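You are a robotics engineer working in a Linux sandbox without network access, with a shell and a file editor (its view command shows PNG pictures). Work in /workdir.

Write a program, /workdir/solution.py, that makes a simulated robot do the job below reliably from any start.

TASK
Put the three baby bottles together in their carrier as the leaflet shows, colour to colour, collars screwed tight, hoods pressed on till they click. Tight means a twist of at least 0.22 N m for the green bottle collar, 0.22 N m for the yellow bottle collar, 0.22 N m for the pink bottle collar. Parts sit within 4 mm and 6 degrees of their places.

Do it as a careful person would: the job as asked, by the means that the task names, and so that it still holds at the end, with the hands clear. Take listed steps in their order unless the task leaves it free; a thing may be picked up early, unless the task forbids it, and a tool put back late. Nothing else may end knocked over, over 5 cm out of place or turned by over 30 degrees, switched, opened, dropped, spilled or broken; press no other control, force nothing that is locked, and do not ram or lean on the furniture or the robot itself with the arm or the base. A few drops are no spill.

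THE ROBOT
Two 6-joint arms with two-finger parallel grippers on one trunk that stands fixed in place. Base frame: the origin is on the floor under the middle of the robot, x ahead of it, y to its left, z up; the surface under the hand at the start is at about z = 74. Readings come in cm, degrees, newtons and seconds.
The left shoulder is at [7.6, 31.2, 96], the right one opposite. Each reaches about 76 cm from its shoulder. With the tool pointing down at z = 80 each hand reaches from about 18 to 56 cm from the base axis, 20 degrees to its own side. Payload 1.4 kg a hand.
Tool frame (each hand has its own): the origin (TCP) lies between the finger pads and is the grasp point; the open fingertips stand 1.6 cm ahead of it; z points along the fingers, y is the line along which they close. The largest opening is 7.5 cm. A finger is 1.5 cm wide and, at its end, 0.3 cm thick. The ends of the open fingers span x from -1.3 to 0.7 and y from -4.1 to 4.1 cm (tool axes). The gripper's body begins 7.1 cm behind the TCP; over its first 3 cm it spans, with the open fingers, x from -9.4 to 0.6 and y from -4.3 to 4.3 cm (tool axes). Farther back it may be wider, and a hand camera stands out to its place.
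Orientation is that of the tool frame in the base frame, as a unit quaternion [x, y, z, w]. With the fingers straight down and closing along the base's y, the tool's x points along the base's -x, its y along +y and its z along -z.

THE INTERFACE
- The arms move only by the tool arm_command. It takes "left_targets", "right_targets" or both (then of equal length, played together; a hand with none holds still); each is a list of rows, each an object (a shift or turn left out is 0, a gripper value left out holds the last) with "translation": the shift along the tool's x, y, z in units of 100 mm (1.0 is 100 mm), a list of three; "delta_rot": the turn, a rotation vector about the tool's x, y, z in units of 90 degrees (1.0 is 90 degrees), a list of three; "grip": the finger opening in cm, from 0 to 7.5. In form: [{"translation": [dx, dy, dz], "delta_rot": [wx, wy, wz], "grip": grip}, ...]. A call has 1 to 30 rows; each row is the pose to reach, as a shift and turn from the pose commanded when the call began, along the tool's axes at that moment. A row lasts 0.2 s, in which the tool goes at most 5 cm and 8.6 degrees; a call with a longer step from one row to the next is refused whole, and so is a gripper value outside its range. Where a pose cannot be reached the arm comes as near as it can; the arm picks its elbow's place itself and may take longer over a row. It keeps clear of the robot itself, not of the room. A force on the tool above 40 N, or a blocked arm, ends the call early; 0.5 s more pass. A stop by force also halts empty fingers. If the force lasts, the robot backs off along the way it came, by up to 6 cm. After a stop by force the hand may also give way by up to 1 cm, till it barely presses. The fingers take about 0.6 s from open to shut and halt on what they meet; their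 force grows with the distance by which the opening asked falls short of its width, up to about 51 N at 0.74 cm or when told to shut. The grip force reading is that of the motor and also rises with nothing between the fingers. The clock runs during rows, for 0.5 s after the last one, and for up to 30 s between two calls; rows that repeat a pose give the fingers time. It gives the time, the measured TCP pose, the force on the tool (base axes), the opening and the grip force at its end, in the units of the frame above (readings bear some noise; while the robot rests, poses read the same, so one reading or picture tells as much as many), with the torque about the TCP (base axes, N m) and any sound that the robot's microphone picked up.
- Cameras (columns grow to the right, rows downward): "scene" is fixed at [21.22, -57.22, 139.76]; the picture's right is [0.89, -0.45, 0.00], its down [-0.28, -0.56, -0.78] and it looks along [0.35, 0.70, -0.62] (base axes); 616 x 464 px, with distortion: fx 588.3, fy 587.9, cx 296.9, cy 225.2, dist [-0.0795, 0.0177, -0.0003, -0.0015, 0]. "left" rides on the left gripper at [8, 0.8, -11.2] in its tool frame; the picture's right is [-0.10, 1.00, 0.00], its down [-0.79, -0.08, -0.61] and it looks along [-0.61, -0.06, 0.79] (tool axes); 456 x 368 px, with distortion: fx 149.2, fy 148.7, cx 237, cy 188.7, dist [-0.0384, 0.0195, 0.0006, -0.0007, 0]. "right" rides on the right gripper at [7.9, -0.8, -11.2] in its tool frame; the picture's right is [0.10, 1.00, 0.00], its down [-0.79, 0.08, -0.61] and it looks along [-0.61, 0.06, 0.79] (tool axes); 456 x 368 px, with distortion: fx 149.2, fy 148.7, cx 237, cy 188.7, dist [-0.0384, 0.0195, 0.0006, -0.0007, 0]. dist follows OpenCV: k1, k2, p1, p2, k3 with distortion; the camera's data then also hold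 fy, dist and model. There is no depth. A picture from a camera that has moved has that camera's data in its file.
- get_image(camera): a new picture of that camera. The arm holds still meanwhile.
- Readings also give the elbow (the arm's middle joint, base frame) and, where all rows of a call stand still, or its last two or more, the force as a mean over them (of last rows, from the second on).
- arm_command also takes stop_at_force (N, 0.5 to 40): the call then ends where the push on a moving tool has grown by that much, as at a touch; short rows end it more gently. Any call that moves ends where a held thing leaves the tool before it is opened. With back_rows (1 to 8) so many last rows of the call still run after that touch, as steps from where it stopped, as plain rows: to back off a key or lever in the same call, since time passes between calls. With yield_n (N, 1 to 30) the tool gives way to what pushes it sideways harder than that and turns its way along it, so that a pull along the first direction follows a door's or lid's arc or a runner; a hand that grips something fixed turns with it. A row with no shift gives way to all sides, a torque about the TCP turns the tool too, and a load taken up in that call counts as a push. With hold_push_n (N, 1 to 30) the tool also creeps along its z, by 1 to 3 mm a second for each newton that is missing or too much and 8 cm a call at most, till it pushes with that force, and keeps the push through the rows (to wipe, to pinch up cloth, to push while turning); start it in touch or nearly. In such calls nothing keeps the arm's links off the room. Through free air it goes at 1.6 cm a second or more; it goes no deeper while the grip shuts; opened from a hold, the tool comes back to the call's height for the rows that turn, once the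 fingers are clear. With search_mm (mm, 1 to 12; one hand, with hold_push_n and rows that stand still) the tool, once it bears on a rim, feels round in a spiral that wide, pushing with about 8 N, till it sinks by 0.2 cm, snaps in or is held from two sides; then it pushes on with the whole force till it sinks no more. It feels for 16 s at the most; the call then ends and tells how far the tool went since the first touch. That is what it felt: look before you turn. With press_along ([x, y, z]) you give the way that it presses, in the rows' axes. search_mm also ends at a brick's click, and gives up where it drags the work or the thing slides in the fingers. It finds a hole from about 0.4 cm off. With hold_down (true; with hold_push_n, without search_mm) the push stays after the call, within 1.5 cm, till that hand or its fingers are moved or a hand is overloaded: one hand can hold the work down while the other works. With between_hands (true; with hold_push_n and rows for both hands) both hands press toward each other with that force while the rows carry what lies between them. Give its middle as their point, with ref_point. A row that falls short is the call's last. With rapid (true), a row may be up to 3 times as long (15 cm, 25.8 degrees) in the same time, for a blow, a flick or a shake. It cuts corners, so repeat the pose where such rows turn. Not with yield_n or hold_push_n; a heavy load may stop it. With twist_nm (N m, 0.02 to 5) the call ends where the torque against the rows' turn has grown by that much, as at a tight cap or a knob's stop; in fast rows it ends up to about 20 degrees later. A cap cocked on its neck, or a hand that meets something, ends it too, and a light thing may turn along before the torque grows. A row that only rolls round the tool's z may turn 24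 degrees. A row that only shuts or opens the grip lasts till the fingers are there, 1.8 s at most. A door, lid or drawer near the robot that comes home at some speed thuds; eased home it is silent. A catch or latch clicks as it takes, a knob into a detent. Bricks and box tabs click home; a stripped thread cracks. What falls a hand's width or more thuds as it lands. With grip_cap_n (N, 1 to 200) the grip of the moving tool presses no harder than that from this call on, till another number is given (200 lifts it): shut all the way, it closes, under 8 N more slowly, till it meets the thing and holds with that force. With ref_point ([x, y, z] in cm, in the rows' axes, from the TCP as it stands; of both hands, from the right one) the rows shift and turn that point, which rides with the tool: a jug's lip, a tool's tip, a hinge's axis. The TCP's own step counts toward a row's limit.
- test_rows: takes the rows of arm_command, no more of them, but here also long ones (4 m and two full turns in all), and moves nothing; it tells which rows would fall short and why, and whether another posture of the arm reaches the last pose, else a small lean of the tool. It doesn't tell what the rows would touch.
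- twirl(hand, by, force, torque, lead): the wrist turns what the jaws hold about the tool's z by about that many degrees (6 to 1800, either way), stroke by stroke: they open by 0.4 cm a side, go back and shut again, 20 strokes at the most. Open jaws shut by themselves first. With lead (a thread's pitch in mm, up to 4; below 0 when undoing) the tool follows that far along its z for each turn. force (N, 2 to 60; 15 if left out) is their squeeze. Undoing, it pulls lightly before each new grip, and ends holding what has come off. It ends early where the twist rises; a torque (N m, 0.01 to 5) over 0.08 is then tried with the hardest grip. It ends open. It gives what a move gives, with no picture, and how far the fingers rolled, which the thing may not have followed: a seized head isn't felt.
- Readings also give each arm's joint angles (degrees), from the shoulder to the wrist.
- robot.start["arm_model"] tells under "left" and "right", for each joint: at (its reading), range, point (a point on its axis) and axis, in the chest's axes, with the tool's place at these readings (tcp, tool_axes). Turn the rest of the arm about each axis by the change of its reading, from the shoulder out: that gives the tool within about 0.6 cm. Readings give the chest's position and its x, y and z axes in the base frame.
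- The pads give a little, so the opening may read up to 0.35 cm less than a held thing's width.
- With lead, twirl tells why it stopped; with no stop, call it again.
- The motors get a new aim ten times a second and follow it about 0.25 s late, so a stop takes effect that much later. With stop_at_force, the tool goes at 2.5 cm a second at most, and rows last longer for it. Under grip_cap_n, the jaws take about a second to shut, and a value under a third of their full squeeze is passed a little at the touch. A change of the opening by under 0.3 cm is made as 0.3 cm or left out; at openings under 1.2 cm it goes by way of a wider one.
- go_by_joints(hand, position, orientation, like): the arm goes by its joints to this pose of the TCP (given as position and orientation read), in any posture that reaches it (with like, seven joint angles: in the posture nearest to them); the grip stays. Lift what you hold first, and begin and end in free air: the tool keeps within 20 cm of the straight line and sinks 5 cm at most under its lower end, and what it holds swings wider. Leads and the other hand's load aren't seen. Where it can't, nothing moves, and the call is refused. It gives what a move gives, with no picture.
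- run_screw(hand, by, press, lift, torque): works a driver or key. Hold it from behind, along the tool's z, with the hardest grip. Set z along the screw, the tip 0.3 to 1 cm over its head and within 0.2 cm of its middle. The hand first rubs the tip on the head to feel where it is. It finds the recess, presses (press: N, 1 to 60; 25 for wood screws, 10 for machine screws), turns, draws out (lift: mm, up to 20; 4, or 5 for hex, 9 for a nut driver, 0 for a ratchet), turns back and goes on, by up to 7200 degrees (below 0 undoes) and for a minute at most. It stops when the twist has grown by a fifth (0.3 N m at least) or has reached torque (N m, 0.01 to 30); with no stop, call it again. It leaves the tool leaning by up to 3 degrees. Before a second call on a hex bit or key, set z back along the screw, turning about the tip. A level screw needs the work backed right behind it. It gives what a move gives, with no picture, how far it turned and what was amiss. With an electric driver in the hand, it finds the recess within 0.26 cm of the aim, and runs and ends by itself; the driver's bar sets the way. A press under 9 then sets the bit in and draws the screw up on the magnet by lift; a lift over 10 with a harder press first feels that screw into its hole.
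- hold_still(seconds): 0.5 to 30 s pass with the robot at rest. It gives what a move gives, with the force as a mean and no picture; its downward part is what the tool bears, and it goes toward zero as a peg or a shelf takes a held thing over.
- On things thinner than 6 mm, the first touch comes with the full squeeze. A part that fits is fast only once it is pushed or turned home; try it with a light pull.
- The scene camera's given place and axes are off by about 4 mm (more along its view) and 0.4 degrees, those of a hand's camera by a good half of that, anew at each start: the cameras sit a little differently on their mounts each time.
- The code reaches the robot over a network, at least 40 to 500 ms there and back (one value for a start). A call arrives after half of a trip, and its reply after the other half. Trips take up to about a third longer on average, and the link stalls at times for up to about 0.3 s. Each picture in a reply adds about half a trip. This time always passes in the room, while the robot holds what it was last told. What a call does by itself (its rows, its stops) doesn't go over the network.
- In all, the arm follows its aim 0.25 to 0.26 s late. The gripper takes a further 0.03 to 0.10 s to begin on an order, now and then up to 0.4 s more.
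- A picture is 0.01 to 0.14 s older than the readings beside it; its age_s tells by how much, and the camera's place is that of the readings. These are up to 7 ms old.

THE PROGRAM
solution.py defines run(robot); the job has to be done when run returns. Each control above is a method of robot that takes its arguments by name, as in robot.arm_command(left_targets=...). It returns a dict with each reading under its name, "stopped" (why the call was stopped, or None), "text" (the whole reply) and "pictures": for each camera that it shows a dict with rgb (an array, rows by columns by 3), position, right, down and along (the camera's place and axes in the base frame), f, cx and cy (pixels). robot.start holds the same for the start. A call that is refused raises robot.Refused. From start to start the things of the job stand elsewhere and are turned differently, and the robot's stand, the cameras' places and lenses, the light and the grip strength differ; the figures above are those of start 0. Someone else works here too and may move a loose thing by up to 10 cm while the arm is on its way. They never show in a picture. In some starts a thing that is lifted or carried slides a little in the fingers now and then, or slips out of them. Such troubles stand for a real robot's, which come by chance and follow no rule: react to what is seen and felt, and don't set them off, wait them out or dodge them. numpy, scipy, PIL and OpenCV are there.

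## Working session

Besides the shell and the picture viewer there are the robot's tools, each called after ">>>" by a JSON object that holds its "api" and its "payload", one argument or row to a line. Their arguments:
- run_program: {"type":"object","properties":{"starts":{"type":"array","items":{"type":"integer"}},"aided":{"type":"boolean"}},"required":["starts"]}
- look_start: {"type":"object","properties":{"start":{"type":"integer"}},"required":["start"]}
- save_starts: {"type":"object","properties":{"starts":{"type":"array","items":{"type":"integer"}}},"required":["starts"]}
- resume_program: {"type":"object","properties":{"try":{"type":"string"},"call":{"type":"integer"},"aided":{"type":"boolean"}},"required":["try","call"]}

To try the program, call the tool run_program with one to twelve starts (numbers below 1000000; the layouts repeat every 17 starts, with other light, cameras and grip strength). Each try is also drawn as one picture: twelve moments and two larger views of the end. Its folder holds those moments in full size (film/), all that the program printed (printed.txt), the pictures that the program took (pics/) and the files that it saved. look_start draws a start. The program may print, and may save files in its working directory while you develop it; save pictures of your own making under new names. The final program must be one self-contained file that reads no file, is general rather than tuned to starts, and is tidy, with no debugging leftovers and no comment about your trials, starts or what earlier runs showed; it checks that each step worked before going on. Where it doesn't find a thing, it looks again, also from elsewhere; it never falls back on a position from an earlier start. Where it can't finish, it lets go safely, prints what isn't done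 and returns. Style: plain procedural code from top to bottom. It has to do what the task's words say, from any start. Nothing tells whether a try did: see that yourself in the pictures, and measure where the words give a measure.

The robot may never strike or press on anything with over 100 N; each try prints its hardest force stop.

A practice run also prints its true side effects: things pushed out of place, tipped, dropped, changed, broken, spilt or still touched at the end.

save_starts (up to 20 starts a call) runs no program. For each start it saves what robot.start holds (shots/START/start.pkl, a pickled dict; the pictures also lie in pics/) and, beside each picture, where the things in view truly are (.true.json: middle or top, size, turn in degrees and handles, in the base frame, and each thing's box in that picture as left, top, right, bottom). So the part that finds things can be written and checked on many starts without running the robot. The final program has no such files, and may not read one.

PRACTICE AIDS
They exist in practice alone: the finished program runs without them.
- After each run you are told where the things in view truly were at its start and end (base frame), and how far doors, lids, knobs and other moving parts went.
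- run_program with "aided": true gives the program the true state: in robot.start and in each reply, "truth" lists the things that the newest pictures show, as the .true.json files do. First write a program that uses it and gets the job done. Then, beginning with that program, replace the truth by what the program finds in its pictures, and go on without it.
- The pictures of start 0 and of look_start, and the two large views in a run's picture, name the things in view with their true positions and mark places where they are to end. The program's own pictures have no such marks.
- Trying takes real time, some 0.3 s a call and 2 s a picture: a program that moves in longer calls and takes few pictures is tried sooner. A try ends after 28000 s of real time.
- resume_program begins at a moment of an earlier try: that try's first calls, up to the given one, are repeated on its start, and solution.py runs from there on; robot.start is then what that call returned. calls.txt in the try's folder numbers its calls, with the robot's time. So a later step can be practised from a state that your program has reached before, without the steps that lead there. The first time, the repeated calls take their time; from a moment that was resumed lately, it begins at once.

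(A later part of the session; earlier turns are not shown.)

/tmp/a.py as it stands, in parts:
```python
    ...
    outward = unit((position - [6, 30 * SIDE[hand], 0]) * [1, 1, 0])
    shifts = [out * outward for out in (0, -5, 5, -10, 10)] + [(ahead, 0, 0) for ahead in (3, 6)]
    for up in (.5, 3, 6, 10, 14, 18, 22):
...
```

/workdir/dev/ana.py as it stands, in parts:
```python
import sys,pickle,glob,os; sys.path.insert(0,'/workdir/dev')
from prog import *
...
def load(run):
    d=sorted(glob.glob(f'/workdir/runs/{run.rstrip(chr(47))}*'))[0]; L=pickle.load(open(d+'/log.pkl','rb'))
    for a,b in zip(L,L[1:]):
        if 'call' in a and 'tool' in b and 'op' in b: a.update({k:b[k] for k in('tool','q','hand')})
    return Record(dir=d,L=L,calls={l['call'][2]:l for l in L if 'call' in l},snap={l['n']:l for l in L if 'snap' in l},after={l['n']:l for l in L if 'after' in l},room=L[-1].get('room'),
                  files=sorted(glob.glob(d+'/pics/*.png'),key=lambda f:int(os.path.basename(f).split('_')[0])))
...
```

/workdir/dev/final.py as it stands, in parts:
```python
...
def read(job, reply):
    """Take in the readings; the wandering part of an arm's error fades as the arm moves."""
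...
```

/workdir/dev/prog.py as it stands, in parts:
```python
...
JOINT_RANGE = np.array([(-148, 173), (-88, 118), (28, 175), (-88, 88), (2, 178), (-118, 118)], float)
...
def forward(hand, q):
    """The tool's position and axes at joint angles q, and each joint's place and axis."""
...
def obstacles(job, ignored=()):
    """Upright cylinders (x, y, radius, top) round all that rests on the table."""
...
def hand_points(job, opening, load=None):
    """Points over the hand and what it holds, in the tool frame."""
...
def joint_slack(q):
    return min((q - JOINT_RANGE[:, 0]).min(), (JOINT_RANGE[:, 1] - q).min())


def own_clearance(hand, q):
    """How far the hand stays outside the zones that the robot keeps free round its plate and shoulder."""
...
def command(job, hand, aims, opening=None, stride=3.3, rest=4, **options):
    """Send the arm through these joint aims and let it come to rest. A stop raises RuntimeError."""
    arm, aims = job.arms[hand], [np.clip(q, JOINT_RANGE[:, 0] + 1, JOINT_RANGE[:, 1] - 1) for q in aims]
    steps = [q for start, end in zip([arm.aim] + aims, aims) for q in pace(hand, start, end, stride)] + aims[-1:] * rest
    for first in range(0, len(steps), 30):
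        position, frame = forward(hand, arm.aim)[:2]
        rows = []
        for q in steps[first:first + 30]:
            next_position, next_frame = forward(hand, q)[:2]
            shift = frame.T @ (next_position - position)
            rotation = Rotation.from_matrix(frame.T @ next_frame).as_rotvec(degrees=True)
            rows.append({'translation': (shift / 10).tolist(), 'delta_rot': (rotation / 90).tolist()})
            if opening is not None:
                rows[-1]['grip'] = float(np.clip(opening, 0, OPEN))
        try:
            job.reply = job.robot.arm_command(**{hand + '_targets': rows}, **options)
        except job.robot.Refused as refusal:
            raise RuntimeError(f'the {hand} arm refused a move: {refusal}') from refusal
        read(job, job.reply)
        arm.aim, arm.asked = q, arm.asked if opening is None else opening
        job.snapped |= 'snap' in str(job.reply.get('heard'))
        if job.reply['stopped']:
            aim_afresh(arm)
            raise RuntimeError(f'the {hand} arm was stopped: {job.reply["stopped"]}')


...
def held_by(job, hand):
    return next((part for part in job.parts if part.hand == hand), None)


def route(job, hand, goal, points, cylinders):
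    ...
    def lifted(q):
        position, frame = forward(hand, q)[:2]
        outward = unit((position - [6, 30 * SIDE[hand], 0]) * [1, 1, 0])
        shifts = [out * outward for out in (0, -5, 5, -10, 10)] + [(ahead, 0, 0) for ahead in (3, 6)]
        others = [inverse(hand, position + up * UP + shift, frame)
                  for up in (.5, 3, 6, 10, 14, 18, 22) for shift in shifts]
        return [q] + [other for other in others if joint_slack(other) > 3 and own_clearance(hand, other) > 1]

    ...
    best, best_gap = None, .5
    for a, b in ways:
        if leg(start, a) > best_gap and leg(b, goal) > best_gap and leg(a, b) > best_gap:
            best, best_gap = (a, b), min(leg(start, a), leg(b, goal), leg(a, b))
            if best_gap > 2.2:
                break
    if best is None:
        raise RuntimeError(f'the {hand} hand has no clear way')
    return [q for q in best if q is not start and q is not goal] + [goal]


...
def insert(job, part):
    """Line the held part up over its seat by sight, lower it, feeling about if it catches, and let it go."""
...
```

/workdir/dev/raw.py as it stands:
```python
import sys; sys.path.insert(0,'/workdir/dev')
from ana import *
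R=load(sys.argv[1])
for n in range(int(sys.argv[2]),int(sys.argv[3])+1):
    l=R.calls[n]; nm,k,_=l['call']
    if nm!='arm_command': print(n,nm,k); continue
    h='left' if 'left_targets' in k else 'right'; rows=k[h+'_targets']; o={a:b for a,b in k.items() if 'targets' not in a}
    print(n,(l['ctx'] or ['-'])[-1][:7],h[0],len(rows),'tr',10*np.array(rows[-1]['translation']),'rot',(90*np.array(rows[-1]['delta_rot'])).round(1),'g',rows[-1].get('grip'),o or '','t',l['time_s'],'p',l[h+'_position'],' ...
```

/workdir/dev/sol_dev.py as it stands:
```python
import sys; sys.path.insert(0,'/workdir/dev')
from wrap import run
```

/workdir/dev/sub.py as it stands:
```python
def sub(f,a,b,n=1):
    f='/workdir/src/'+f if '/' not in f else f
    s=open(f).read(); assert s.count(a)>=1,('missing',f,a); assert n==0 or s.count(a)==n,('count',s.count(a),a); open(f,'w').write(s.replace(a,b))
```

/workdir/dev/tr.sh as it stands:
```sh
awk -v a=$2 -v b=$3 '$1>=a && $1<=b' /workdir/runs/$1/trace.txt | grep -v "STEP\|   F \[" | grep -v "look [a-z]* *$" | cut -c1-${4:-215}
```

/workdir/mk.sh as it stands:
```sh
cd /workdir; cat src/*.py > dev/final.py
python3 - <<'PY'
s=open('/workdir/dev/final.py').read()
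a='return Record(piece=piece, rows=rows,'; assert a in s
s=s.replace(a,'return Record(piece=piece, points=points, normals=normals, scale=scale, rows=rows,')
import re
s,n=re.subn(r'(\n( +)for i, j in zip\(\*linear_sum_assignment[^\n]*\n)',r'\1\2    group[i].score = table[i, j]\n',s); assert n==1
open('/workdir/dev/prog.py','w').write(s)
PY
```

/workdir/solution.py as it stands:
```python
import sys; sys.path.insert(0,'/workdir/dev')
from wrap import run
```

```bash
cd /workdir && cat >> /tmp/a.py <<'E'
import time,inspect
src=inspect.getsource(prog.route)
new=src.replace("""        return [q] + [other for other in others if joint_slack(other) > 3 and own_clearance(hand, other) > 1]""",
"""        others = np.clip(others, *(JOINT_RANGE + [3, -3]).T)
        return [q] + [other for other in others if own_clearance(hand, other) > 1]""").replace("for ahead in (3, 6)]","for ahead in (3, 6, 9)]").replace("    return [q for q in best","    print('gap',best_gap)\n    return [q for q in best")
ns=dict(vars(prog)); exec(new,ns); t=time.time()
print([forward(hand,q)[0] for q in ns['route'](job,hand,goal,pts,cyl)],time.time()-t)
E
python3 /tmp/a.py | tail -2; sh dev/tr.sh 055_start212 425 450 170;  sh dev/tr.sh 055_start212 735 752 190; sh dev/tr.sh 055_start210 695 708 190
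```

```text
gap 2.3232822549600343
[array([ 21.09, -11.09,  82.95]), array([ 49.12,  19.48, 116.24]), array([38.04, 19.02, 95.33])] 2.599867582321167
426   look left bottle 102/0.93 tilt 0.3/0 e[ 0.01 -0.02 -0.02]
435 TEXT ["left hand out of reach, approached as far as the arm can: row 1 (row 1: the arm can't take that pose from this posture; short by 0.0 cm and 3.0 degrees)", "lef
437   look left bottle 100/0.87 tilt 0.3/0 e[-0.01 -0.06 -0.02]
443 TROUBLE the left hand does not get into place
443  back_out left
446 SCREW pink
446  stroke left lean 35 yaw 0 span 60 cost 7.4
448   look left bottle 82/0.95 tilt 0.3/0 e[-0.03 -0.05 -0.02]
740   lower reached 0.13 F [-0.4  0.8  1.6]
745   look left hood 51/0.92 tilt 16.0/20 e[ 0.31 -0.25 -0.33] | bottle 35/0.96 tilt 0.3/0 e[-0.03  0.04 -0.01] | REL [ 0.35 -0.29 -0.32] | off [-0.27  0.17 -0.34]
746   look scene hood 20/1.00 tilt 21.1/20 e[ 0.05 -0.12 -0.  ] | bottle 52/0.99 tilt 0.3/0 e[-0.01  0.02 -0.01] | REL [ 0.07 -0.15  0.01] | off [-0.4   0.23  0.04]
746 TROUBLE the pink hood does not sit right
746  back_out left
747 FIT pink hood -> pink try 2 t 1639.1 cpu 102
747  plan right lean 45 yaw 60 way [0. 0. 1.] cost 2.9 at [56.58  3.49 87.03] detour []
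750   look right hood 40/1.00 tilt 20.1/20 e[ 0.03 -0.11  0.04]
698   lower reached 0.06 F [ 2.3  0.3 10.1]
703   look left hood 52/0.96 tilt 14.4/20 e[ 0.18 -0.28 -0.39] | bottle 28/0.71 tilt 0.2/0 e[ 0.01 -0.03 -0.01] | REL [ 0.17 -0.26 -0.38] | off [-0.38  0.19 -0.31]
704   look scene hood 7/1.00 tilt 15.7/20 e[ 0.15 -0.23 -0.25] | bottle 17/0.41 tilt 0.2/0 e[ 0.03 -0.04 -0.01] | REL [ 0.12 -0.19 -0.24] | off [-0.4   0.22 -0.17] stray by:17/0.4 bp:10/0.2
704 TROUBLE the yellow hood does not sit right
704  back_out left
707 FIT yellow hood -> yellow try 2 t 1351.5 cpu 108
707  plan right lean 40 yaw 60 way [0. 0. 1.] cost 2.5 at [51.65  7.9  86.82] detour []
```

```bash
cd /workdir && sh dev/tr.sh 055_start212 712 741 190 | tail -9;  sh dev/tr.sh 055_start210 680 699 190 | tail -6; python3 dev/raw.py 055_start212 736 745 | cut -c1-220; python3 dev/raw.py 055_start210 694 703 | cut -c1-220
```

```text
721   look left hood 70/0.99 tilt 0.4/0 e[ 0.02  0.04 -0.  ]
726   look left hood* 34/0.81 tilt 0.9/0 e[-0.03  0.06 -0.04]
727   look scene hood* 28/1.00 tilt 1.1/0 e[ 0.07  0.02 -0.06]
727  picked 4.28
727  insert
730   look scene hood* 26/1.00 tilt 0.3/0 e[ 0.02  0.03 -0.02] | bottle 66/0.98 tilt 0.3/0 e[-0.04 -0.03 -0.01] | REL [ 0.06  0.06 -0.01] | off [ 0.07 -0.28  6.29]
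731   look left hood* 32/0.88 tilt 1.6/0 e[-0.01  0.02 -0.07] | bottle 68/0.91 tilt 0.3/0 e[-0.03 -0.01 -0.01] | REL [ 0.03  0.03 -0.07] | off [ 0.06 -0.35  6.23]
734   look left hood* 16/0.73 tilt 1.6/3 e[-0.02 -0.02 -0.08] | bottle 67/0.98 tilt 0.3/0 e[-0.03 -0.01 -0.01] | REL [ 0.01 -0.01 -0.07] | off [-0.44  0.17  1.13]
740   lower reached 0.13 F [-0.4  0.8  1.6]
687  picked 4.37
687  insert
690   look scene hood* 7/0.86 tilt 0.3/1 e[ 0.04 -0.04 -0.11] | bottle 26/0.49 tilt 0.2/0 e[ 0.08 -0.11 -0.01] | REL [-0.04  0.07 -0.09] | off [-0.05  0.16  5.81] stray bp:10/0.2
691   look left hood* 42/0.86 tilt 1.3/1 e[ 0.12 -0.06 -0.01] | bottle 66/0.81 tilt 0.2/0 e[ 0.08 -0.12 -0.01] | REL [0.04 0.06 0.01] | off [0.07 0.12 5.91]
693   look left hood* 23/0.74 tilt 0.5/2 e[-0.03  0.07  0.07] | bottle 55/0.84 tilt 0.2/0 e[ 0.06 -0.12 -0.01] | REL [-0.09  0.19  0.09] | off [-0.2   0.16  1.99]
698   lower reached 0.06 F [ 2.3  0.3 10.1]
736 settle l 5 tr [-0.12  0.06 -0.11] rot [ 0.  -0.4  0.1] g None  t 1618.9 p [56.01, 3.68, 90.93] F [9.9, -4.7, 0.8] op 4.42 18.9 
737 lower l 6 tr [0.34 0.01 0.54] rot [ 0.1 -0.1  0. ] g None  t 1621.1 p [56.07, 3.87, 90.3] F [-1.7, -0.2, -2.9] op 4.42 18.0 
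738 lower l 6 tr [ 0.29 -0.11  0.51] rot [ 0.2 -0.1  0.2] g None  t 1623.2 p [56.15, 3.74, 89.97] F [4.3, -2.4, 1.8] op 4.42 18.3 
739 lower l 6 tr [ 0.42 -0.06  0.56] rot [0.1 0.2 0.1] g None  t 1625.5 p [56.18, 3.63, 89.54] F [-1.4, 0.1, 1.5] op 4.42 18.8 
740 lower l 5 tr [ 0.18 -0.02  0.15] rot [0.1 0.3 0.1] g None  t 1627.4 p [56.23, 3.53, 89.56] F [-0.4, 0.8, 1.6] op 4.42 18.3 
741 insert l 2 tr [-0.55 -0.02 -0.35] rot [-0.1 -1.  -0.1] g None  t 1628.8 p [56.45, 3.34, 89.91] F [-7.6, 3.8, -0.4] op 4.42 18.2 
742 let_go l 2 tr [0. 0. 0.] rot [0. 0. 0.] g 6.05  t 1630.9 p [56.4, 3.43, 89.81] F [1.2, 0.1, 0.2] op 6.02 0.0 
743 let_go l 6 tr [-0.91 -0.01 -0.88] rot [-0.  -0.4 -0.1] g None  t 1633.2 p [56.73, 3.23, 91.02] F [1.5, -0.5, -1.3] op 6.02 0.0 
744 let_go l 9 tr [-1.86 -0.   -2.81] rot [-0.   0.5 -0.1] g None  t 1636.0 p [56.68, 3.23, 94.53] F [-9.3, 4.8, -3.2] op 6.02 0.0 
745 get_image {'camera': 'left'}
694 settle l 5 tr [-0.01  0.05  0.4 ] rot [ 0.2  0.6 -0.1] g None  t 1331.1 p [51.87, 8.1, 90.77] F [-8.9, 4.3, -1.8] op 4.46 16.7 
695 settle l 5 tr [ 0.12 -0.02 -0.03] rot [ 0.   0.3 -0.1] g None  t 1332.8 p [51.68, 8.17, 90.75] F [-9.6, 4.5, -1.5] op 4.46 17.0 
696 lower l 6 tr [0.26 0.04 0.66] rot [-0.1 -0.  -0.1] g None  t 1334.7 p [51.44, 8.26, 90.18] F [-0.1, 0.9, 2.3] op 4.46 16.4 
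697 lower l 6 tr [0.12 0.11 0.69] rot [-0.2 -0.4 -0. ] g None  t 1336.6 p [51.85, 8.2, 89.66] F [1.1, 0.0, 4.5] op 4.46 16.5 
698 lower l 6 tr [ 0.31 -0.04  0.61] rot [-0.   0.2 -0. ] g None  t 1338.5 p [51.86, 8.2, 89.2] F [2.3, 0.3, 10.1] op 4.46 16.0 
699 insert l 1 tr [-0.09  0.04 -0.1 ] rot [-0.1 -0.2  0. ] g None  t 1339.5 p [51.8, 8.17, 89.23] F [3.6, -1.5, 9.6] op 4.46 15.8 
700 let_go l 2 tr [0. 0. 0.] rot [0. 0. 0.] g 6.05  t 1341.6 p [51.87, 8.24, 89.35] F [2.7, -1.2, 1.9] op 6.04 0.2 
701 let_go l 5 tr [-0.42  0.03 -1.07] rot [-0.  -0.1  0. ] g None  t 1343.3 p [51.96, 8.14, 89.98] F [-9.0, 3.7, -1.2] op 6.04 0.2 
702 let_go l 9 tr [-1.3  -0.04 -3.49] rot [-0.   0.2 -0. ] g None  t 1345.8 p [51.79, 8.21, 93.58] F [-8.4, 4.1, -2.8] op 6.04 0.2 
703 get_image {'camera': 'left'}
```

```bash
cd /workdir && cat > /tmp/b.py <<'E'
import sys; sys.path.insert(0,'/workdir/dev')
from ana import *
import time,inspect
src=inspect.getsource(prog.route).replace("    return [q for q in best","    global G; G=best_gap\n    return [q for q in best")
new=src.replace("""        return [q] + [other for other in others if joint_slack(other) > 3 and own_clearance(hand, other) > 1]""",
"""        others = np.clip(others, *(JOINT_RANGE + [3, -3]).T)
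        return [q] + [other for other in others if own_clearance(hand, other) > 1]""").replace("for ahead in (3, 6)]","for ahead in (3, 6, 9)]")
N=[]
for s in (src,new): ns=dict(vars(prog)); exec(s,ns); N.append(ns)
for run in sys.argv[1:]:
    R=load(run); res=[]
    for n in sorted(R.after):
        l=R.calls.get(n+1)
        m=n+1
        while m in R.calls and R.calls[m]['call'][0]=='arm_command' and 'travel' in R.calls[m]['ctx']: m+=1
        if m==n+1 or R.calls[m-1]['hand']!=R.calls[n+1]['hand']: continue
        job=pickle.loads(R.after[n]['after']); job.room=R.room; hand=R.calls[m-1]['hand']; goal=R.calls[m-1]['q']
        pts=hand_points(job,job.arms[hand].opening,held_by(job,hand)); cyl=obstacles(job); row=[n]
        for ns in N:
            t=time.process_time()
            try: w=ns['route'](job,hand,goal,pts,cyl); P=[forward(hand,q)[0] for q in [job.arms[hand].q]+w]; row+=[ns['G'],sum(np.linalg.norm(a-b) for a,b in zip(P,P[1:])),max(p[2] for p in P)]
            except RuntimeError: row+=[-1,0,0]
            row.append(time.process_time()-t)
        res.append(row)
    res=np.array(res); print(run,len(res),'cpu',res[:,4].sum().round(),res[:,8].sum().round(),'max',res[:,4].max().round(),res[:,8].max().round())
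    print(res[(abs(res[:,1]-res[:,5])>.2)|(abs(res[:,2]-res[:,6])>6)].round(1))
E
python3 /tmp/b.py 055_start208 055_start213 055_start209 > /tmp/o1 & python3 /tmp/b.py 055_start212 055_start211 050_start33 > /tmp/o2; wait; cat /tmp/o1 /tmp/o2
```

```text
055_start208 31 cpu 4.0 5.0 max 0.0 1.0
[]
055_start213 41 cpu 5.0 6.0 max 1.0 1.0
[]
055_start209 35 cpu 4.0 5.0 max 0.0 1.0
[[ 66.    2.7  56.1 100.1   0.4   3.1  59.2 102.5   0.3]]
055_start212 38 cpu 3.0 5.0 max 1.0 1.0
[]
055_start211 41 cpu 5.0 12.0 max 1.0 7.0
[[74.   2.5 30.5 90.1  0.1  2.3 26.9 90.1  0.1]]Traceback (most recent call last):
  File "/tmp/b.py", line 16, in <module>
    if m==n+1 or R.calls[m-1]['hand']!=R.calls[n+1]['hand']: continue
                                       ~~~~~~~~~~~~^^^^^^^^
KeyError: 'hand'
```

```bash
cd /workdir && cat > /tmp/e.py <<'E'
import sys; sys.path.insert(0,'/workdir/dev')
from sub import sub
sub('e_move.py',"""        return [q] + [other for other in others if joint_slack(other) > 3 and own_clearance(hand, other) > 1]""",
"""        others = np.clip(others, JOINT_RANGE[:, 0] + 3, JOINT_RANGE[:, 1] - 3)
        return [q] + [other for other in others if own_clearance(hand, other) > 1]""")
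sub('e_move.py',"for ahead in (3, 6)]","for ahead in (3, 6, 9)]")
E
python3 /tmp/e.py && sh mk.sh && cp dev/sol_dev.py solution.py && rm -rf old/src_056 && cp -r src old/src_056 && python3 -c "import ast;ast.parse(open('dev/final.py').read())"
```

```text
(no output)
```

>>> {"api": "run_program", "payload": {
  "starts": [216,217,218,219,220,221,222,223,224,225],
  "aided": true
}}

```text
start 216: the program ran to its end; ended at 1879 s after 881 calls; force stops 0; side effects: none; picture: runs/056_start216/film.png
truly, at the start (base frame, cm): bottle carrier middle [53.0, 10.0, 75.9], turned -90.0 degrees; green sleeved bottle middle [63.1, 20.4, 79.6], turned -131.0 degrees; vent tube middle [47.1, 40.2, 79.3], turned -63.0 degrees; teat middle [42.2, 10.1, 76.1], turned 36.0 degrees; yellow sleeved bottle middle [36.6, 28.1, 79.6], turned -119.0 degrees; vent tube middle [52.9, 43.2, 79.3], turned -63.0 degrees; teat middle [61.0, 10.8, 76.1], turned 92.0 degrees; pink sleeved bottle middle [42.9, 2.1, 79.6], turned 56.0 degrees; vent tube middle [58.7, 46.2, 79.3], turned -63.0 degrees; teat middle [46.2, -27.0, 76.1], turned -89.0 degrees; green bottle collar middle [52.2, -34.1, 75.3], turned 155.0 degrees; green bottle hood middle [60.6, -24.8, 76.0], turned -2.0 degrees; yellow bottle collar middle [43.3, 17.2, 75.3], turned -5.0 degrees; yellow bottle hood middle [47.1, -9.0, 76.0], turned -3.0 degrees; pink bottle collar middle [38.9, -10.2, 75.3], turned -11.0 degrees; pink bottle hood middle [42.0, -20.5, 76.0], turned 101.0 degrees
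truly, at the end (base frame, cm): bottle carrier middle [53.3, 9.8, 75.9], turned -90.0 degrees; green sleeved bottle middle [53.4, 17.8, 80.3], turned -144.0 degrees; vent tube middle [53.4, 9.8, 81.9], turned -136.0 degrees; yellow sleeved bottle middle [53.4, 9.7, 80.3], turned -169.0 degrees; vent tube middle [53.5, 17.8, 81.9], turned -105.0 degrees; pink sleeved bottle middle [53.3, 1.7, 80.3], turned 57.0 degrees; vent tube middle [53.3, 1.7, 81.9], turned -120.0 degrees; green bottle collar middle [53.4, 17.8, 86.2], turned -44.0 degrees; green bottle hood middle [53.4, 17.8, 88.9], turned 71.0 degrees; yellow bottle collar middle [53.4, 9.7, 86.2], turned 73.0 degrees; yellow bottle hood middle [53.4, 9.7, 88.9], turned 12.0 degrees; pink bottle collar middle [53.3, 1.7, 86.2], turned 91.0 degrees; pink bottle hood middle [53.3, 1.7, 88.9], turned 116.0 degrees; drying stand middle [52.9, 43.2, 76.5], turned -63.0 degrees; teal baby t-shirt middle [54.0, -65.7, 76.0], its own corners (two of the hem, then the upper outer ends) [[51.7, -67.0, 74.1], [46.6, -59.7, 75.0], [49.9, -63.6, 74.8], [61.9, -72.4, 74.1]], the middle of its top edge [54.2, -54.0, 74.2], 32% lying open
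Trouble: the white teat does not sit right
All three bottles are put together.

start 217: the program ran to its end; ended at 1511 s after 782 calls; force stops 0; side effects: none; picture: runs/056_start217/film.png
truly, at the start (base frame, cm): bottle carrier middle [46.1, 16.6, 75.9], turned -85.0 degrees; green sleeved bottle middle [26.9, 34.1, 79.6], turned 56.0 degrees; vent tube middle [37.5, 45.5, 79.3], turned -90.0 degrees; teat middle [58.0, -19.7, 76.1], turned 152.0 degrees; yellow sleeved bottle middle [56.1, 57.8, 79.6], turned -157.0 degrees; vent tube middle [44.0, 45.5, 79.3], turned -90.0 degrees; teat middle [43.3, -0.3, 76.1], turned -134.0 degrees; pink sleeved bottle middle [56.4, 36.0, 79.6], turned -72.0 degrees; vent tube middle [50.5, 45.5, 79.3], turned -90.0 degrees; teat middle [57.2, 11.1, 76.1], turned 173.0 degrees; green bottle collar middle [41.4, -15.7, 75.3], turned 171.0 degrees; green bottle hood middle [52.6, -10.8, 76.0], turned 167.0 degrees; yellow bottle collar middle [33.0, 18.1, 75.3], turned -171.0 degrees; yellow bottle hood middle [53.4, -29.8, 76.0], turned 70.0 degrees; pink bottle collar middle [30.9, -15.2, 75.3], turned 92.0 degrees; pink bottle hood middle [35.7, 5.2, 76.0], turned 100.0 degrees
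truly, at the end (base frame, cm): bottle carrier middle [46.1, 16.6, 75.9], turned -85.0 degrees; green sleeved bottle middle [45.5, 24.7, 80.3], turned 30.0 degrees; vent tube middle [46.6, 8.5, 81.9], turned 168.0 degrees; yellow sleeved bottle middle [46.0, 16.6, 80.3], turned 145.0 degrees; vent tube middle [46.0, 16.5, 81.9], turned -149.0 degrees; pink sleeved bottle middle [46.7, 8.6, 80.3], turned -138.0 degrees; vent tube middle [45.6, 24.7, 81.9], turned -131.0 degrees; green bottle collar middle [45.5, 24.7, 86.2], turned -57.0 degrees; green bottle hood middle [45.5, 24.7, 88.9], turned -162.0 degrees; yellow bottle collar middle [46.0, 16.6, 86.2], turned -54.0 degrees; yellow bottle hood middle [46.0, 16.6, 88.9], turned 133.0 degrees; pink bottle collar middle [46.7, 8.6, 86.2], turned -162.0 degrees; pink bottle hood middle [46.7, 8.6, 88.9], turned 114.0 degrees; drying stand middle [44.1, 45.6, 76.5], turned -90.0 degrees; teal baby t-shirt middle [49.0, -60.7, 76.0], its own corners (two of the hem, then the upper outer ends) [[46.7, -62.0, 74.1], [41.6, -54.7, 75.0], [44.9, -58.5, 74.8], [56.9, -67.4, 74.1]], the middle of its top edge [49.2, -49.0, 74.2], 32% lying open
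All three bottles are put together.

start 218: the program ran to its end; ended at 1252 s after 745 calls; force stops 0; side effects: none; picture: runs/056_start218/film.png
truly, at the start (base frame, cm): bottle carrier middle [42.3, 15.5, 75.9], turned -89.0 degrees; green sleeved bottle middle [26.1, 29.4, 79.6], turned 20.0 degrees; vent tube middle [27.4, 39.3, 79.3], turned -92.0 degrees; teat middle [43.3, -3.2, 76.1], turned -129.0 degrees; yellow sleeved bottle middle [52.6, 36.4, 79.6], turned -179.0 degrees; vent tube middle [33.9, 39.1, 79.3], turned -92.0 degrees; teat middle [52.7, -12.9, 76.1], turned 90.0 degrees; pink sleeved bottle middle [52.9, 14.2, 79.6], turned -70.0 degrees; vent tube middle [40.4, 38.8, 79.3], turned -92.0 degrees; teat middle [46.5, -10.3, 76.1], turned -57.0 degrees; green bottle collar middle [27.8, -5.6, 75.3], turned -105.0 degrees; green bottle hood middle [53.9, 0.2, 76.0], turned -93.0 degrees; yellow bottle collar middle [30.8, -16.3, 75.3], turned 172.0 degrees; yellow bottle hood middle [39.7, -29.1, 76.0], turned -18.0 degrees; pink bottle collar middle [29.7, 14.0, 75.3], turned -75.0 degrees; pink bottle hood middle [29.7, -30.8, 76.0], turned 54.0 degrees
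truly, at the end (base frame, cm): bottle carrier middle [42.3, 15.5, 75.9], turned -89.0 degrees; green sleeved bottle middle [42.2, 23.6, 80.3], turned -15.0 degrees; vent tube middle [42.4, 7.4, 81.9], turned -158.0 degrees; yellow sleeved bottle middle [42.3, 15.4, 80.3], turned 159.0 degrees; vent tube middle [42.2, 15.5, 81.9], turned -133.0 degrees; pink sleeved bottle middle [42.4, 7.4, 80.3], turned -103.0 degrees; vent tube middle [42.2, 23.5, 81.9], turned -138.0 degrees; green bottle collar middle [42.2, 23.6, 86.2], turned 48.0 degrees; green bottle hood middle [42.2, 23.6, 88.9], turned -110.0 degrees; yellow bottle collar middle [42.3, 15.4, 86.2], turned -41.0 degrees; yellow bottle hood middle [42.3, 15.4, 88.9], turned 43.0 degrees; pink bottle collar middle [42.4, 7.4, 86.2], turned 38.0 degrees; pink bottle hood middle [42.4, 7.4, 88.9], turned 159.0 degrees; drying stand middle [34.0, 39.0, 76.5], turned -92.0 degrees; teal baby t-shirt middle [44.0, -60.7, 76.0], its own corners (two of the hem, then the upper outer ends) [[41.7, -62.0, 74.1], [36.6, -54.7, 75.0], [39.9, -58.5, 74.8], [51.9, -67.4, 74.1]], the middle of its top edge [44.2, -49.0, 74.2], 32% lying open
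All three bottles are put together.

start 219: the program ran to its end; ended at 1507 s after 833 calls; force stops 0; side effects: none; picture: runs/056_start219/film.png
truly, at the start (base frame, cm): bottle carrier middle [56.5, 15.9, 75.9], turned 87.0 degrees; green sleeved bottle middle [42.0, 54.8, 79.6], turned 161.0 degrees; vent tube middle [31.8, 41.0, 79.3], turned -88.0 degrees; teat middle [31.4, 20.6, 76.1], turned -152.0 degrees; yellow sleeved bottle middle [29.8, 29.2, 79.6], turned 152.0 degrees; vent tube middle [38.3, 41.2, 79.3], turned -88.0 degrees; teat middle [57.8, -12.5, 76.1], turned -78.0 degrees; pink sleeved bottle middle [56.2, 35.1, 79.6], turned 44.0 degrees; vent tube middle [44.8, 41.5, 79.3], turned -88.0 degrees; teat middle [46.7, 11.2, 76.1], turned -99.0 degrees; green bottle collar middle [62.6, -20.5, 75.3], turned -160.0 degrees; green bottle hood middle [29.0, -0.7, 76.0], turned 37.0 degrees; yellow bottle collar middle [40.8, 2.1, 75.3], turned 156.0 degrees; yellow bottle hood middle [36.5, -10.1, 76.0], turned 59.0 degrees; pink bottle collar middle [38.3, 16.4, 75.3], turned 164.0 degrees; pink bottle hood middle [46.9, -10.5, 76.0], turned -4.0 degrees
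truly, at the end (base frame, cm): bottle carrier middle [56.9, 15.8, 75.9], turned 88.0 degrees; green sleeved bottle middle [56.6, 7.8, 80.3], turned 93.0 degrees; yellow sleeved bottle middle [56.9, 15.8, 80.3], turned 129.0 degrees; vent tube middle [56.9, 15.9, 81.9], turned -122.0 degrees; pink sleeved bottle middle [57.2, 23.9, 80.3], turned 2.0 degrees; vent tube middle [56.6, 8.0, 81.9], turned -142.0 degrees; green bottle collar middle [56.6, 7.8, 86.2], turned -25.0 degrees; green bottle hood middle [56.6, 7.8, 88.9], turned 96.0 degrees; yellow bottle collar middle [56.9, 15.8, 86.2], turned -67.0 degrees; yellow bottle hood middle [56.9, 15.8, 88.9], turned 118.0 degrees; pink bottle collar middle [57.2, 23.9, 86.2], turned -99.0 degrees; pink bottle hood middle [57.2, 23.9, 88.9], turned 27.0 degrees; drying stand middle [38.5, 41.4, 76.5], turned -88.0 degrees; teal baby t-shirt middle [49.0, -60.7, 76.0], its own corners (two of the hem, then the upper outer ends) [[46.7, -62.0, 74.1], [41.6, -54.7, 75.0], [44.9, -58.6, 74.8], [56.9, -67.4, 74.1]], the middle of its top edge [49.2, -49.0, 74.2], 32% lying open
All three bottles are put together.

start 220: the program ran to its end; ended at 1475 s after 839 calls; force stops 0; side effects: none; picture: runs/056_start220/film.png
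truly, at the start (base frame, cm): bottle carrier middle [43.0, 5.0, 75.9], turned -90.0 degrees; green sleeved bottle middle [32.2, 11.6, 79.6], turned 81.0 degrees; vent tube middle [27.2, 35.0, 79.3], turned -81.0 degrees; teat middle [35.1, -17.5, 76.1], turned 157.0 degrees; yellow sleeved bottle middle [63.3, 38.5, 79.6], turned 114.0 degrees; vent tube middle [33.6, 36.0, 79.3], turned -81.0 degrees; teat middle [42.4, -36.7, 76.1], turned 180.0 degrees; pink sleeved bottle middle [24.1, 13.0, 79.6], turned -71.0 degrees; vent tube middle [40.0, 37.0, 79.3], turned -81.0 degrees; teat middle [34.7, -10.8, 76.1], turned -17.0 degrees; green bottle collar middle [55.5, -19.0, 75.3], turned 172.0 degrees; green bottle hood middle [61.9, -32.3, 76.0], turned 138.0 degrees; yellow bottle collar middle [24.6, -20.1, 75.3], turned 13.0 degrees; yellow bottle hood middle [55.1, 3.2, 76.0], turned -71.0 degrees; pink bottle collar middle [24.0, -1.5, 75.3], turned -159.0 degrees; pink bottle hood middle [42.8, -17.9, 76.0], turned 168.0 degrees
truly, at the end (base frame, cm): bottle carrier middle [43.0, 5.0, 75.9], turned -90.0 degrees; green sleeved bottle middle [42.9, 13.0, 80.3], turned 84.0 degrees; vent tube middle [43.0, 13.1, 81.9], turned -126.0 degrees; yellow sleeved bottle middle [43.1, 4.9, 80.3], turned 56.0 degrees; vent tube middle [43.1, 4.8, 81.9], turned -134.0 degrees; teat middle [43.0, -3.0, 88.1], turned -151.0 degrees; pink sleeved bottle middle [42.9, -3.0, 80.3], turned -114.0 degrees; vent tube middle [43.0, -3.1, 81.9], turned -154.0 degrees; green bottle collar middle [42.9, 13.0, 86.2], turned -71.0 degrees; green bottle hood middle [42.9, 13.0, 88.9], turned -179.0 degrees; yellow bottle collar middle [43.1, 4.9, 86.2], turned 155.0 degrees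; yellow bottle hood middle [43.1, 4.9, 88.9], turned -87.0 degrees; pink bottle collar middle [42.9, -3.0, 86.2], turned 168.0 degrees; pink bottle hood middle [42.9, -3.0, 88.9], turned -146.0 degrees; drying stand middle [33.6, 36.0, 76.5], turned -81.0 degrees; teal baby t-shirt middle [44.0, -70.7, 76.0], its own corners (two of the hem, then the upper outer ends) [[41.7, -72.0, 74.1], [36.6, -64.7, 75.0], [39.9, -68.6, 74.8], [51.9, -77.4, 74.1]], the middle of its top edge [44.2, -59.0, 74.2], 32% lying open
Trouble: the white teat does not sit right
Trouble: the white teat does not sit right
All three bottles are put together.

start 221: the program ran to its end; ended at 1756 s after 845 calls; force stops 0; side effects: none; picture: runs/056_start221/film.png
truly, at the start (base frame, cm): bottle carrier middle [46.8, 16.6, 75.9], turned -94.0 degrees; green sleeved bottle middle [30.2, 36.8, 79.6], turned 136.0 degrees; vent tube middle [44.1, 54.0, 79.3], turned -124.0 degrees; teat middle [70.2, -11.4, 76.1], turned -161.0 degrees; yellow sleeved bottle middle [34.9, 24.6, 79.6], turned 127.0 degrees; vent tube middle [49.4, 50.3, 79.3], turned -124.0 degrees; teat middle [43.9, -8.5, 76.1], turned -168.0 degrees; pink sleeved bottle middle [45.5, 34.2, 79.6], turned 1.0 degrees; vent tube middle [54.8, 46.6, 79.3], turned -124.0 degrees; teat middle [57.9, 15.2, 76.1], turned 32.0 degrees; green bottle collar middle [59.4, 7.8, 75.3], turned 24.0 degrees; green bottle hood middle [36.4, 4.2, 76.0], turned -42.0 degrees; yellow bottle collar middle [35.6, 13.7, 75.3], turned 121.0 degrees; yellow bottle hood middle [32.0, -8.0, 76.0], turned -63.0 degrees; pink bottle collar middle [59.4, -11.5, 75.3], turned -70.0 degrees; pink bottle hood middle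 [58.1, -2.9, 76.0], turned 66.0 degrees
truly, at the end (base frame, cm): bottle carrier middle [46.8, 16.7, 75.9], turned -94.0 degrees; green sleeved bottle middle [47.3, 24.6, 80.3], turned 101.0 degrees; vent tube middle [47.3, 24.6, 81.9], turned -153.0 degrees; yellow sleeved bottle middle [46.8, 16.7, 80.3], turned 110.0 degrees; pink sleeved bottle middle [46.3, 8.7, 80.3], turned -45.0 degrees; green bottle collar middle [47.3, 24.6, 86.2], turned 171.0 degrees; green bottle hood middle [47.3, 24.6, 88.9], turned 2.0 degrees; yellow bottle collar middle [46.8, 16.7, 86.2], turned -67.0 degrees; yellow bottle hood middle [46.8, 16.7, 88.9], turned -49.0 degrees; pink bottle collar middle [46.3, 8.7, 86.2], turned 70.0 degrees; pink bottle hood middle [46.3, 8.7, 88.9], turned 81.0 degrees; teal baby t-shirt middle [49.0, -55.7, 76.0], its own corners (two of the hem, then the upper outer ends) [[46.7, -57.0, 74.1], [41.6, -49.7, 75.0], [44.9, -53.6, 74.8], [56.9, -62.4, 74.1]], the middle of its top edge [49.2, -44.0, 74.2], 32% lying open; drying stand middle [49.4, 50.4, 76.5], turned -125.0 degrees
Trouble: the white teat does not sit right
Trouble: the right arm was stopped: stopped in row 2 (right hand): the held thing left the tool; the commanded pose is now the measured one
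All three bottles are put together.

start 222: the program ran to its end; ended at 1318 s after 740 calls; force stops 0; side effects: none; picture: runs/056_start222/film.png
truly, at the start (base frame, cm): bottle carrier middle [42.8, 2.8, 75.9], turned -83.0 degrees; green sleeved bottle middle [25.2, 27.3, 79.6], turned -7.0 degrees; vent tube middle [33.3, 29.8, 79.3], turned -90.0 degrees; teat middle [25.4, 4.4, 76.1], turned 5.0 degrees; yellow sleeved bottle middle [23.0, 16.6, 79.6], turned 94.0 degrees; vent tube middle [39.8, 29.8, 79.3], turned -90.0 degrees; teat middle [30.6, -34.3, 76.1], turned -47.0 degrees; pink sleeved bottle middle [31.4, 16.1, 79.6], turned 139.0 degrees; vent tube middle [46.3, 29.8, 79.3], turned -90.0 degrees; teat middle [54.1, 8.9, 76.1], turned 173.0 degrees; green bottle collar middle [64.1, -30.1, 75.3], turned -81.0 degrees; green bottle hood middle [30.6, -24.5, 76.0], turned 22.0 degrees; yellow bottle collar middle [32.5, -4.8, 75.3], turned -117.0 degrees; yellow bottle hood middle [56.7, -4.6, 76.0], turned 32.0 degrees; pink bottle collar middle [44.4, -29.7, 75.3], turned 9.0 degrees; pink bottle hood middle [24.4, -14.0, 76.0], turned -140.0 degrees
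truly, at the end (base frame, cm): bottle carrier middle [42.9, 2.8, 75.9], turned -83.0 degrees; green sleeved bottle middle [41.9, 10.9, 80.3], turned -50.0 degrees; vent tube middle [43.8, -5.2, 81.9], turned -148.0 degrees; yellow sleeved bottle middle [43.0, 2.9, 80.3], turned 102.0 degrees; vent tube middle [43.1, 2.9, 81.9], turned -127.0 degrees; pink sleeved bottle middle [43.8, -5.2, 80.3], turned 114.0 degrees; vent tube middle [41.9, 10.9, 81.9], turned -133.0 degrees; green bottle collar middle [41.9, 10.9, 86.2], turned 79.0 degrees; green bottle hood middle [41.9, 10.9, 88.9], turned 52.0 degrees; yellow bottle collar middle [43.0, 2.9, 86.2], turned 5.0 degrees; yellow bottle hood middle [43.0, 2.9, 88.9], turned 44.0 degrees; pink bottle collar middle [43.8, -5.2, 86.2], turned 144.0 degrees; pink bottle hood middle [43.8, -5.2, 88.9], turned 175.0 degrees; drying stand middle [39.8, 29.8, 76.5], turned -90.0 degrees; teal baby t-shirt middle [44.0, -70.7, 76.0], its own corners (two of the hem, then the upper outer ends) [[41.7, -72.0, 74.1], [36.6, -64.7, 75.0], [39.9, -68.5, 74.8], [51.9, -77.4, 74.1]], the middle of its top edge [44.2, -59.0, 74.2], 32% lying open
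All three bottles are put together.

start 223: the program ran to its end; ended at 1485 s after 843 calls; force stops 0; side effects: none; picture: runs/056_start223/film.png
truly, at the start (base frame, cm): bottle carrier middle [52.9, 23.2, 75.9], turned -94.0 degrees; green sleeved bottle middle [34.6, 30.7, 79.6], turned -154.0 degrees; vent tube middle [42.9, 51.7, 79.3], turned -58.0 degrees; teat middle [55.2, 6.5, 76.1], turned 55.0 degrees; yellow sleeved bottle middle [33.1, 49.8, 79.6], turned 143.0 degrees; vent tube middle [48.4, 55.2, 79.3], turned -58.0 degrees; teat middle [38.9, 5.8, 76.1], turned -89.0 degrees; pink sleeved bottle middle [35.5, 20.1, 79.6], turned -108.0 degrees; vent tube middle [53.9, 58.6, 79.3], turned -58.0 degrees; teat middle [44.0, -13.3, 76.1], turned 79.0 degrees; green bottle collar middle [55.9, -24.8, 75.3], turned -143.0 degrees; green bottle hood middle [65.6, -20.5, 76.0], turned 24.0 degrees; yellow bottle collar middle [43.6, 28.5, 75.3], turned 5.0 degrees; yellow bottle hood middle [50.0, -12.8, 76.0], turned -175.0 degrees; pink bottle collar middle [58.3, -6.3, 75.3], turned 111.0 degrees; pink bottle hood middle [47.7, -0.3, 76.0], turned -144.0 degrees
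truly, at the end (base frame, cm): bottle carrier middle [53.1, 23.2, 75.9], turned -94.0 degrees; green sleeved bottle middle [53.6, 31.2, 80.3], turned -167.0 degrees; vent tube middle [53.6, 31.3, 81.9], turned -108.0 degrees; yellow sleeved bottle middle [53.2, 23.2, 80.3], turned 76.0 degrees; vent tube middle [53.0, 23.1, 81.9], turned -116.0 degrees; pink sleeved bottle middle [52.6, 15.3, 80.3], turned -127.0 degrees; vent tube middle [52.5, 15.2, 81.9], turned -124.0 degrees; green bottle collar middle [53.6, 31.2, 86.2], turned 32.0 degrees; green bottle hood middle [53.6, 31.2, 88.9], turned 98.0 degrees; yellow bottle collar middle [53.2, 23.2, 86.2], turned 90.0 degrees; yellow bottle hood middle [53.2, 23.2, 88.9], turned -131.0 degrees; pink bottle collar middle [52.6, 15.3, 86.2], turned -103.0 degrees; pink bottle hood middle [52.6, 15.3, 88.9], turned -158.0 degrees; drying stand middle [48.4, 55.2, 76.5], turned -58.0 degrees; teal baby t-shirt middle [54.0, -55.7, 76.0], its own corners (two of the hem, then the upper outer ends) [[51.7, -57.0, 74.1], [46.6, -49.7, 75.0], [49.9, -53.6, 74.8], [61.9, -62.4, 74.1]], the middle of its top edge [54.2, -44.0, 74.2], 32% lying open
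Trouble: the green hood is not to be seen where it was
All three bottles are put together.

start 224: the program ran to its end; ended at 1457 s after 767 calls; force stops 0; side effects: none; picture: runs/056_start224/film.png
truly, at the start (base frame, cm): bottle carrier middle [44.0, 11.5, 75.9], turned -168.0 degrees; green sleeved bottle middle [49.5, 30.6, 79.6], turned -100.0 degrees; vent tube middle [27.9, 41.2, 79.3], turned -126.0 degrees; teat middle [43.6, -13.6, 76.1], turned 110.0 degrees; yellow sleeved bottle middle [40.0, -1.8, 79.6], turned 80.0 degrees; vent tube middle [33.2, 37.4, 79.3], turned -126.0 degrees; teat middle [46.9, -19.6, 76.1], turned -110.0 degrees; pink sleeved bottle middle [23.6, 18.7, 79.6], turned 159.0 degrees; vent tube middle [38.4, 33.7, 79.3], turned -126.0 degrees; teat middle [31.8, -29.7, 76.1], turned -70.0 degrees; green bottle collar middle [53.8, -33.2, 75.3], turned 91.0 degrees; green bottle hood middle [31.6, -17.1, 76.0], turned 79.0 degrees; yellow bottle collar middle [51.0, -5.3, 75.3], turned 173.0 degrees; yellow bottle hood middle [29.0, -39.6, 76.0], turned 102.0 degrees; pink bottle collar middle [26.2, 2.4, 75.3], turned -146.0 degrees; pink bottle hood middle [24.8, -7.4, 76.0], turned -172.0 degrees
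truly, at the end (base frame, cm): bottle carrier middle [44.1, 11.5, 75.9], turned -168.0 degrees; green sleeved bottle middle [52.0, 13.2, 80.3], turned -133.0 degrees; vent tube middle [51.9, 13.1, 81.9], turned -177.0 degrees; yellow sleeved bottle middle [44.2, 11.5, 80.3], turned 86.0 degrees; vent tube middle [44.1, 11.6, 81.9], turned 167.0 degrees; pink sleeved bottle middle [36.3, 9.9, 80.3], turned 153.0 degrees; green bottle collar middle [52.0, 13.2, 86.2], turned -130.0 degrees; green bottle hood middle [52.0, 13.2, 88.9], turned 113.0 degrees; yellow bottle collar middle [44.2, 11.5, 86.2], turned -77.0 degrees; yellow bottle hood middle [44.2, 11.5, 88.9], turned -152.0 degrees; pink bottle collar middle [36.3, 9.9, 86.2], turned 19.0 degrees; pink bottle hood middle [36.3, 9.9, 88.9], turned -96.0 degrees; drying stand middle [33.2, 37.5, 76.5], turned -125.0 degrees; teal baby t-shirt middle [44.0, -70.7, 76.0], its own corners (two of the hem, then the upper outer ends) [[41.7, -72.0, 74.1], [36.6, -64.7, 75.0], [39.9, -68.6, 74.8], [51.9, -77.4, 74.1]], the middle of its top edge [44.2, -59.0, 74.2], 32% lying open
Trouble: the green hood has moved
All three bottles are put together.

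start 225: the program ran to its end; ended at 1364 s after 774 calls; force stops 0; side effects: none; picture: runs/056_start225/film.png
truly, at the start (base frame, cm): bottle carrier middle [38.3, 11.3, 75.9], turned -89.0 degrees; green sleeved bottle middle [27.0, 13.0, 79.6], turned -83.0 degrees; vent tube middle [29.8, 36.9, 79.3], turned -64.0 degrees; teat middle [40.3, -8.2, 76.1], turned 87.0 degrees; yellow sleeved bottle middle [26.1, 25.5, 79.6], turned -51.0 degrees; vent tube middle [35.7, 39.7, 79.3], turned -64.0 degrees; teat middle [47.7, -1.9, 76.1], turned 100.0 degrees; pink sleeved bottle middle [47.9, 20.6, 79.6], turned 73.0 degrees; vent tube middle [41.5, 42.5, 79.3], turned -64.0 degrees; teat middle [30.4, 4.2, 76.1], turned -15.0 degrees; green bottle collar middle [42.1, -20.8, 75.3], turned 89.0 degrees; green bottle hood middle [20.0, -5.4, 76.0], turned -134.0 degrees; yellow bottle collar middle [36.7, -33.7, 75.3], turned -71.0 degrees; yellow bottle hood middle [29.8, -8.7, 76.0], turned 160.0 degrees; pink bottle collar middle [56.4, -30.8, 75.3], turned -25.0 degrees; pink bottle hood middle [19.5, -15.7, 76.0], turned 61.0 degrees
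truly, at the end (base frame, cm): bottle carrier middle [38.4, 11.4, 75.9], turned -89.0 degrees; green sleeved bottle middle [38.1, 19.3, 80.3], turned -64.0 degrees; vent tube middle [38.4, 3.5, 81.9], turned -139.0 degrees; yellow sleeved bottle middle [38.3, 11.5, 80.3], turned -93.0 degrees; vent tube middle [38.4, 11.5, 81.9], turned -121.0 degrees; pink sleeved bottle middle [38.4, 3.4, 80.3], turned 30.0 degrees; vent tube middle [38.2, 19.4, 81.9], turned -113.0 degrees; green bottle collar middle [38.1, 19.3, 86.2], turned -121.0 degrees; green bottle hood middle [38.1, 19.3, 88.9], turned -90.0 degrees; yellow bottle collar middle [38.3, 11.5, 86.2], turned 90.0 degrees; yellow bottle hood middle [38.3, 11.5, 88.9], turned 145.0 degrees; pink bottle collar middle [38.4, 3.4, 86.2], turned 124.0 degrees; pink bottle hood middle [38.4, 3.4, 88.9], turned 16.0 degrees; drying stand middle [35.7, 39.7, 76.5], turned -64.0 degrees; teal baby t-shirt middle [39.0, -65.7, 76.0], its own corners (two of the hem, then the upper outer ends) [[36.7, -67.0, 74.1], [31.6, -59.7, 75.0], [34.9, -63.6, 74.8], [46.9, -72.4, 74.1]], the middle of its top edge [39.2, -54.0, 74.2], 32% lying open
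All three bottles are put together.
```

```bash
cd /workdir; for r in runs/056_*; do echo == $r $(grep "TIGHT" $r/trace.txt | awk '{print $4}') snaps $(grep -c "HEARD snap" $r/trace.txt); grep "TROUBLE\|DOUBT\|sought\|SLIP" $r/trace.txt | cut -c1-130; done
cat > dev/endcheck.py <<'E'
"""true end state of aided runs: every part against its bottle, with tilts"""
import sys; sys.path.insert(0,'/workdir/dev')
from ana import *
Z={'bottle':80.3,'tube':81.9,'teat':88.1,'collar':86.2,'hood':88.9}
for d in sys.argv[1:]:
    R=load(os.path.basename(d)); last={}
    imgs=[R.calls[n] for n in sorted(R.calls) if R.calls[n].get('truth')]
    B={t['name'].split()[0]:np.array(t['centre']) for l in imgs for t in l['truth'] if t['name'].endswith('sleeved bottle')}
    for l in imgs:
        Bn={t['name'].split()[0]:np.array(t['centre']) for t in l['truth'] if t['name'].endswith('sleeved bottle')}
        for t in l['truth']:
            k=t['name'].split()[-1]
            if k in Z:
                c=np.array(t['centre']); col=min(B,key=lambda b:np.linalg.norm((B[b]-c)[:2]))
                if np.linalg.norm((B[col]-c)[:2])<1.5 and col in Bn and (k!='hood' or abs(c[2]-88.9)<.15): last[k,col]=(np.linalg.norm((Bn[col]-c)[:2]),abs(c[2]-Z[k]),t['tilt'])
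    v=np.array(list(last.values())); print(os.path.basename(d),len(last),'worst xy,z,tilt',v.max(0))
E
python3 dev/endcheck.py runs/055_* runs/056_*
```

```text
== runs/056_start216 645 630 630 snaps 3
266 TROUBLE the white teat does not sit right
== runs/056_start217 660 630 630 snaps 3
== runs/056_start218 630 630 645 snaps 3
== runs/056_start219 675 630 630 snaps 3
== runs/056_start220 630 645 630 snaps 3
239 TROUBLE the white teat does not sit right
304 TROUBLE the white teat does not sit right
== runs/056_start221 630 630 630 snaps 3
245 TROUBLE the white teat does not sit right
327 TROUBLE the right arm was stopped: stopped in row 2 (right hand): the held thing left the tool; the commanded pose is now the 
== runs/056_start222 630 630 645 snaps 3
== runs/056_start223 630 645 645 snaps 3
692  DOUBT green hood
692 TROUBLE the green hood is not to be seen where it was
714   sought green hood [34.77  5.61 74.  ] centre [34.77  5.61 76.  ] true (array([35.3,  5.4, 76. ]), 0)
== runs/056_start224 660 630 630 snaps 3
634 TROUBLE the green hood has moved
== runs/056_start225 630 630 630 snaps 3
055_start208 15 worst xy,z,tilt [0.14 0.   0.  ]
055_start209 15 worst xy,z,tilt [0.14 0.   0.  ]
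055_start210 15 worst xy,z,tilt [0.14 0.   0.  ]
055_start211 15 worst xy,z,tilt [0.14 0.   0.  ]
055_start212 15 worst xy,z,tilt [0.14 0.   0.  ]
055_start213 15 worst xy,z,tilt [0.14 0.   0.  ]
055_start214 15 worst xy,z,tilt [0.1 0.  0. ]
055_start215 15 worst xy,z,tilt [0.14 0.   0.  ]
056_start216 15 worst xy,z,tilt [0.1 0.  0. ]
056_start217 15 worst xy,z,tilt [0.14 0.   0.  ]
056_start218 15 worst xy,z,tilt [0.14 0.   0.  ]
056_start219 15 worst xy,z,tilt [0.2 0.  0. ]
056_start220 15 worst xy,z,tilt [0.14 0.   0.  ]
056_start221 15 worst xy,z,tilt [0.14 0.   0.  ]
056_start222 15 worst xy,z,tilt [0.2 0.  0. ]
056_start223 15 worst xy,z,tilt [0.22 0.   0.  ]
056_start224 15 worst xy,z,tilt [0.14 0.   0.  ]
056_start225 15 worst xy,z,tilt [0.14 0.   0.  ]
```

```bash
cd /workdir && cat > dev/twist.py <<'E'
import sys; sys.path.insert(0,'/workdir/dev')
from ana import *
out=[]
for d in sys.argv[1:]:
    R=load(os.path.basename(d)); S=[]; cur=[]
    for n in sorted(R.calls):
        l=R.calls[n]
        if l['call'][0]!='arm_command': continue
        if l['ctx']==['screw'] and 'hand' in l:
            h=l['hand']
            if l[h+'_opening']<5 and l[h+'_wrist_force'][2]>8:
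                F=np.array(l[h+'_wrist_force']); cur.append((l['q'],l[h+'_torque'][2],F,n,l['tool']))
        elif 'screw' not in l['ctx'] and cur: S.append(cur); cur=[]
    for cur in S:
        q,T,F,n,tool=cur[-1]
        early=[c for c in cur[:-4] if abs(c[0]-q).max()<20 and c[1]>.0]
        if not early: continue
        ref=[c[1] for c in early][:4]
        out.append((T-np.median(ref),T-max(ref),T,np.hypot(*F[:2])))
out=np.array(out); print(len(out)); print('over the same posture: min',np.sort(out[:,0])[:8],'median',np.median(out[:,0])); print('over its worst reading',np.sort(out[:,1])[:8]); print('highest reading',out[:,2].max())
E
python3 dev/twist.py runs/050_* runs/055_* runs/056_*
```

```text
72
over the same posture: min [-0.3  -0.3  -0.26 -0.24 -0.24 -0.24 -0.24 -0.23] median 0.345
over its worst reading [-0.33 -0.32 -0.29 -0.27 -0.27 -0.27 -0.27 -0.26]
highest reading 0.72
```

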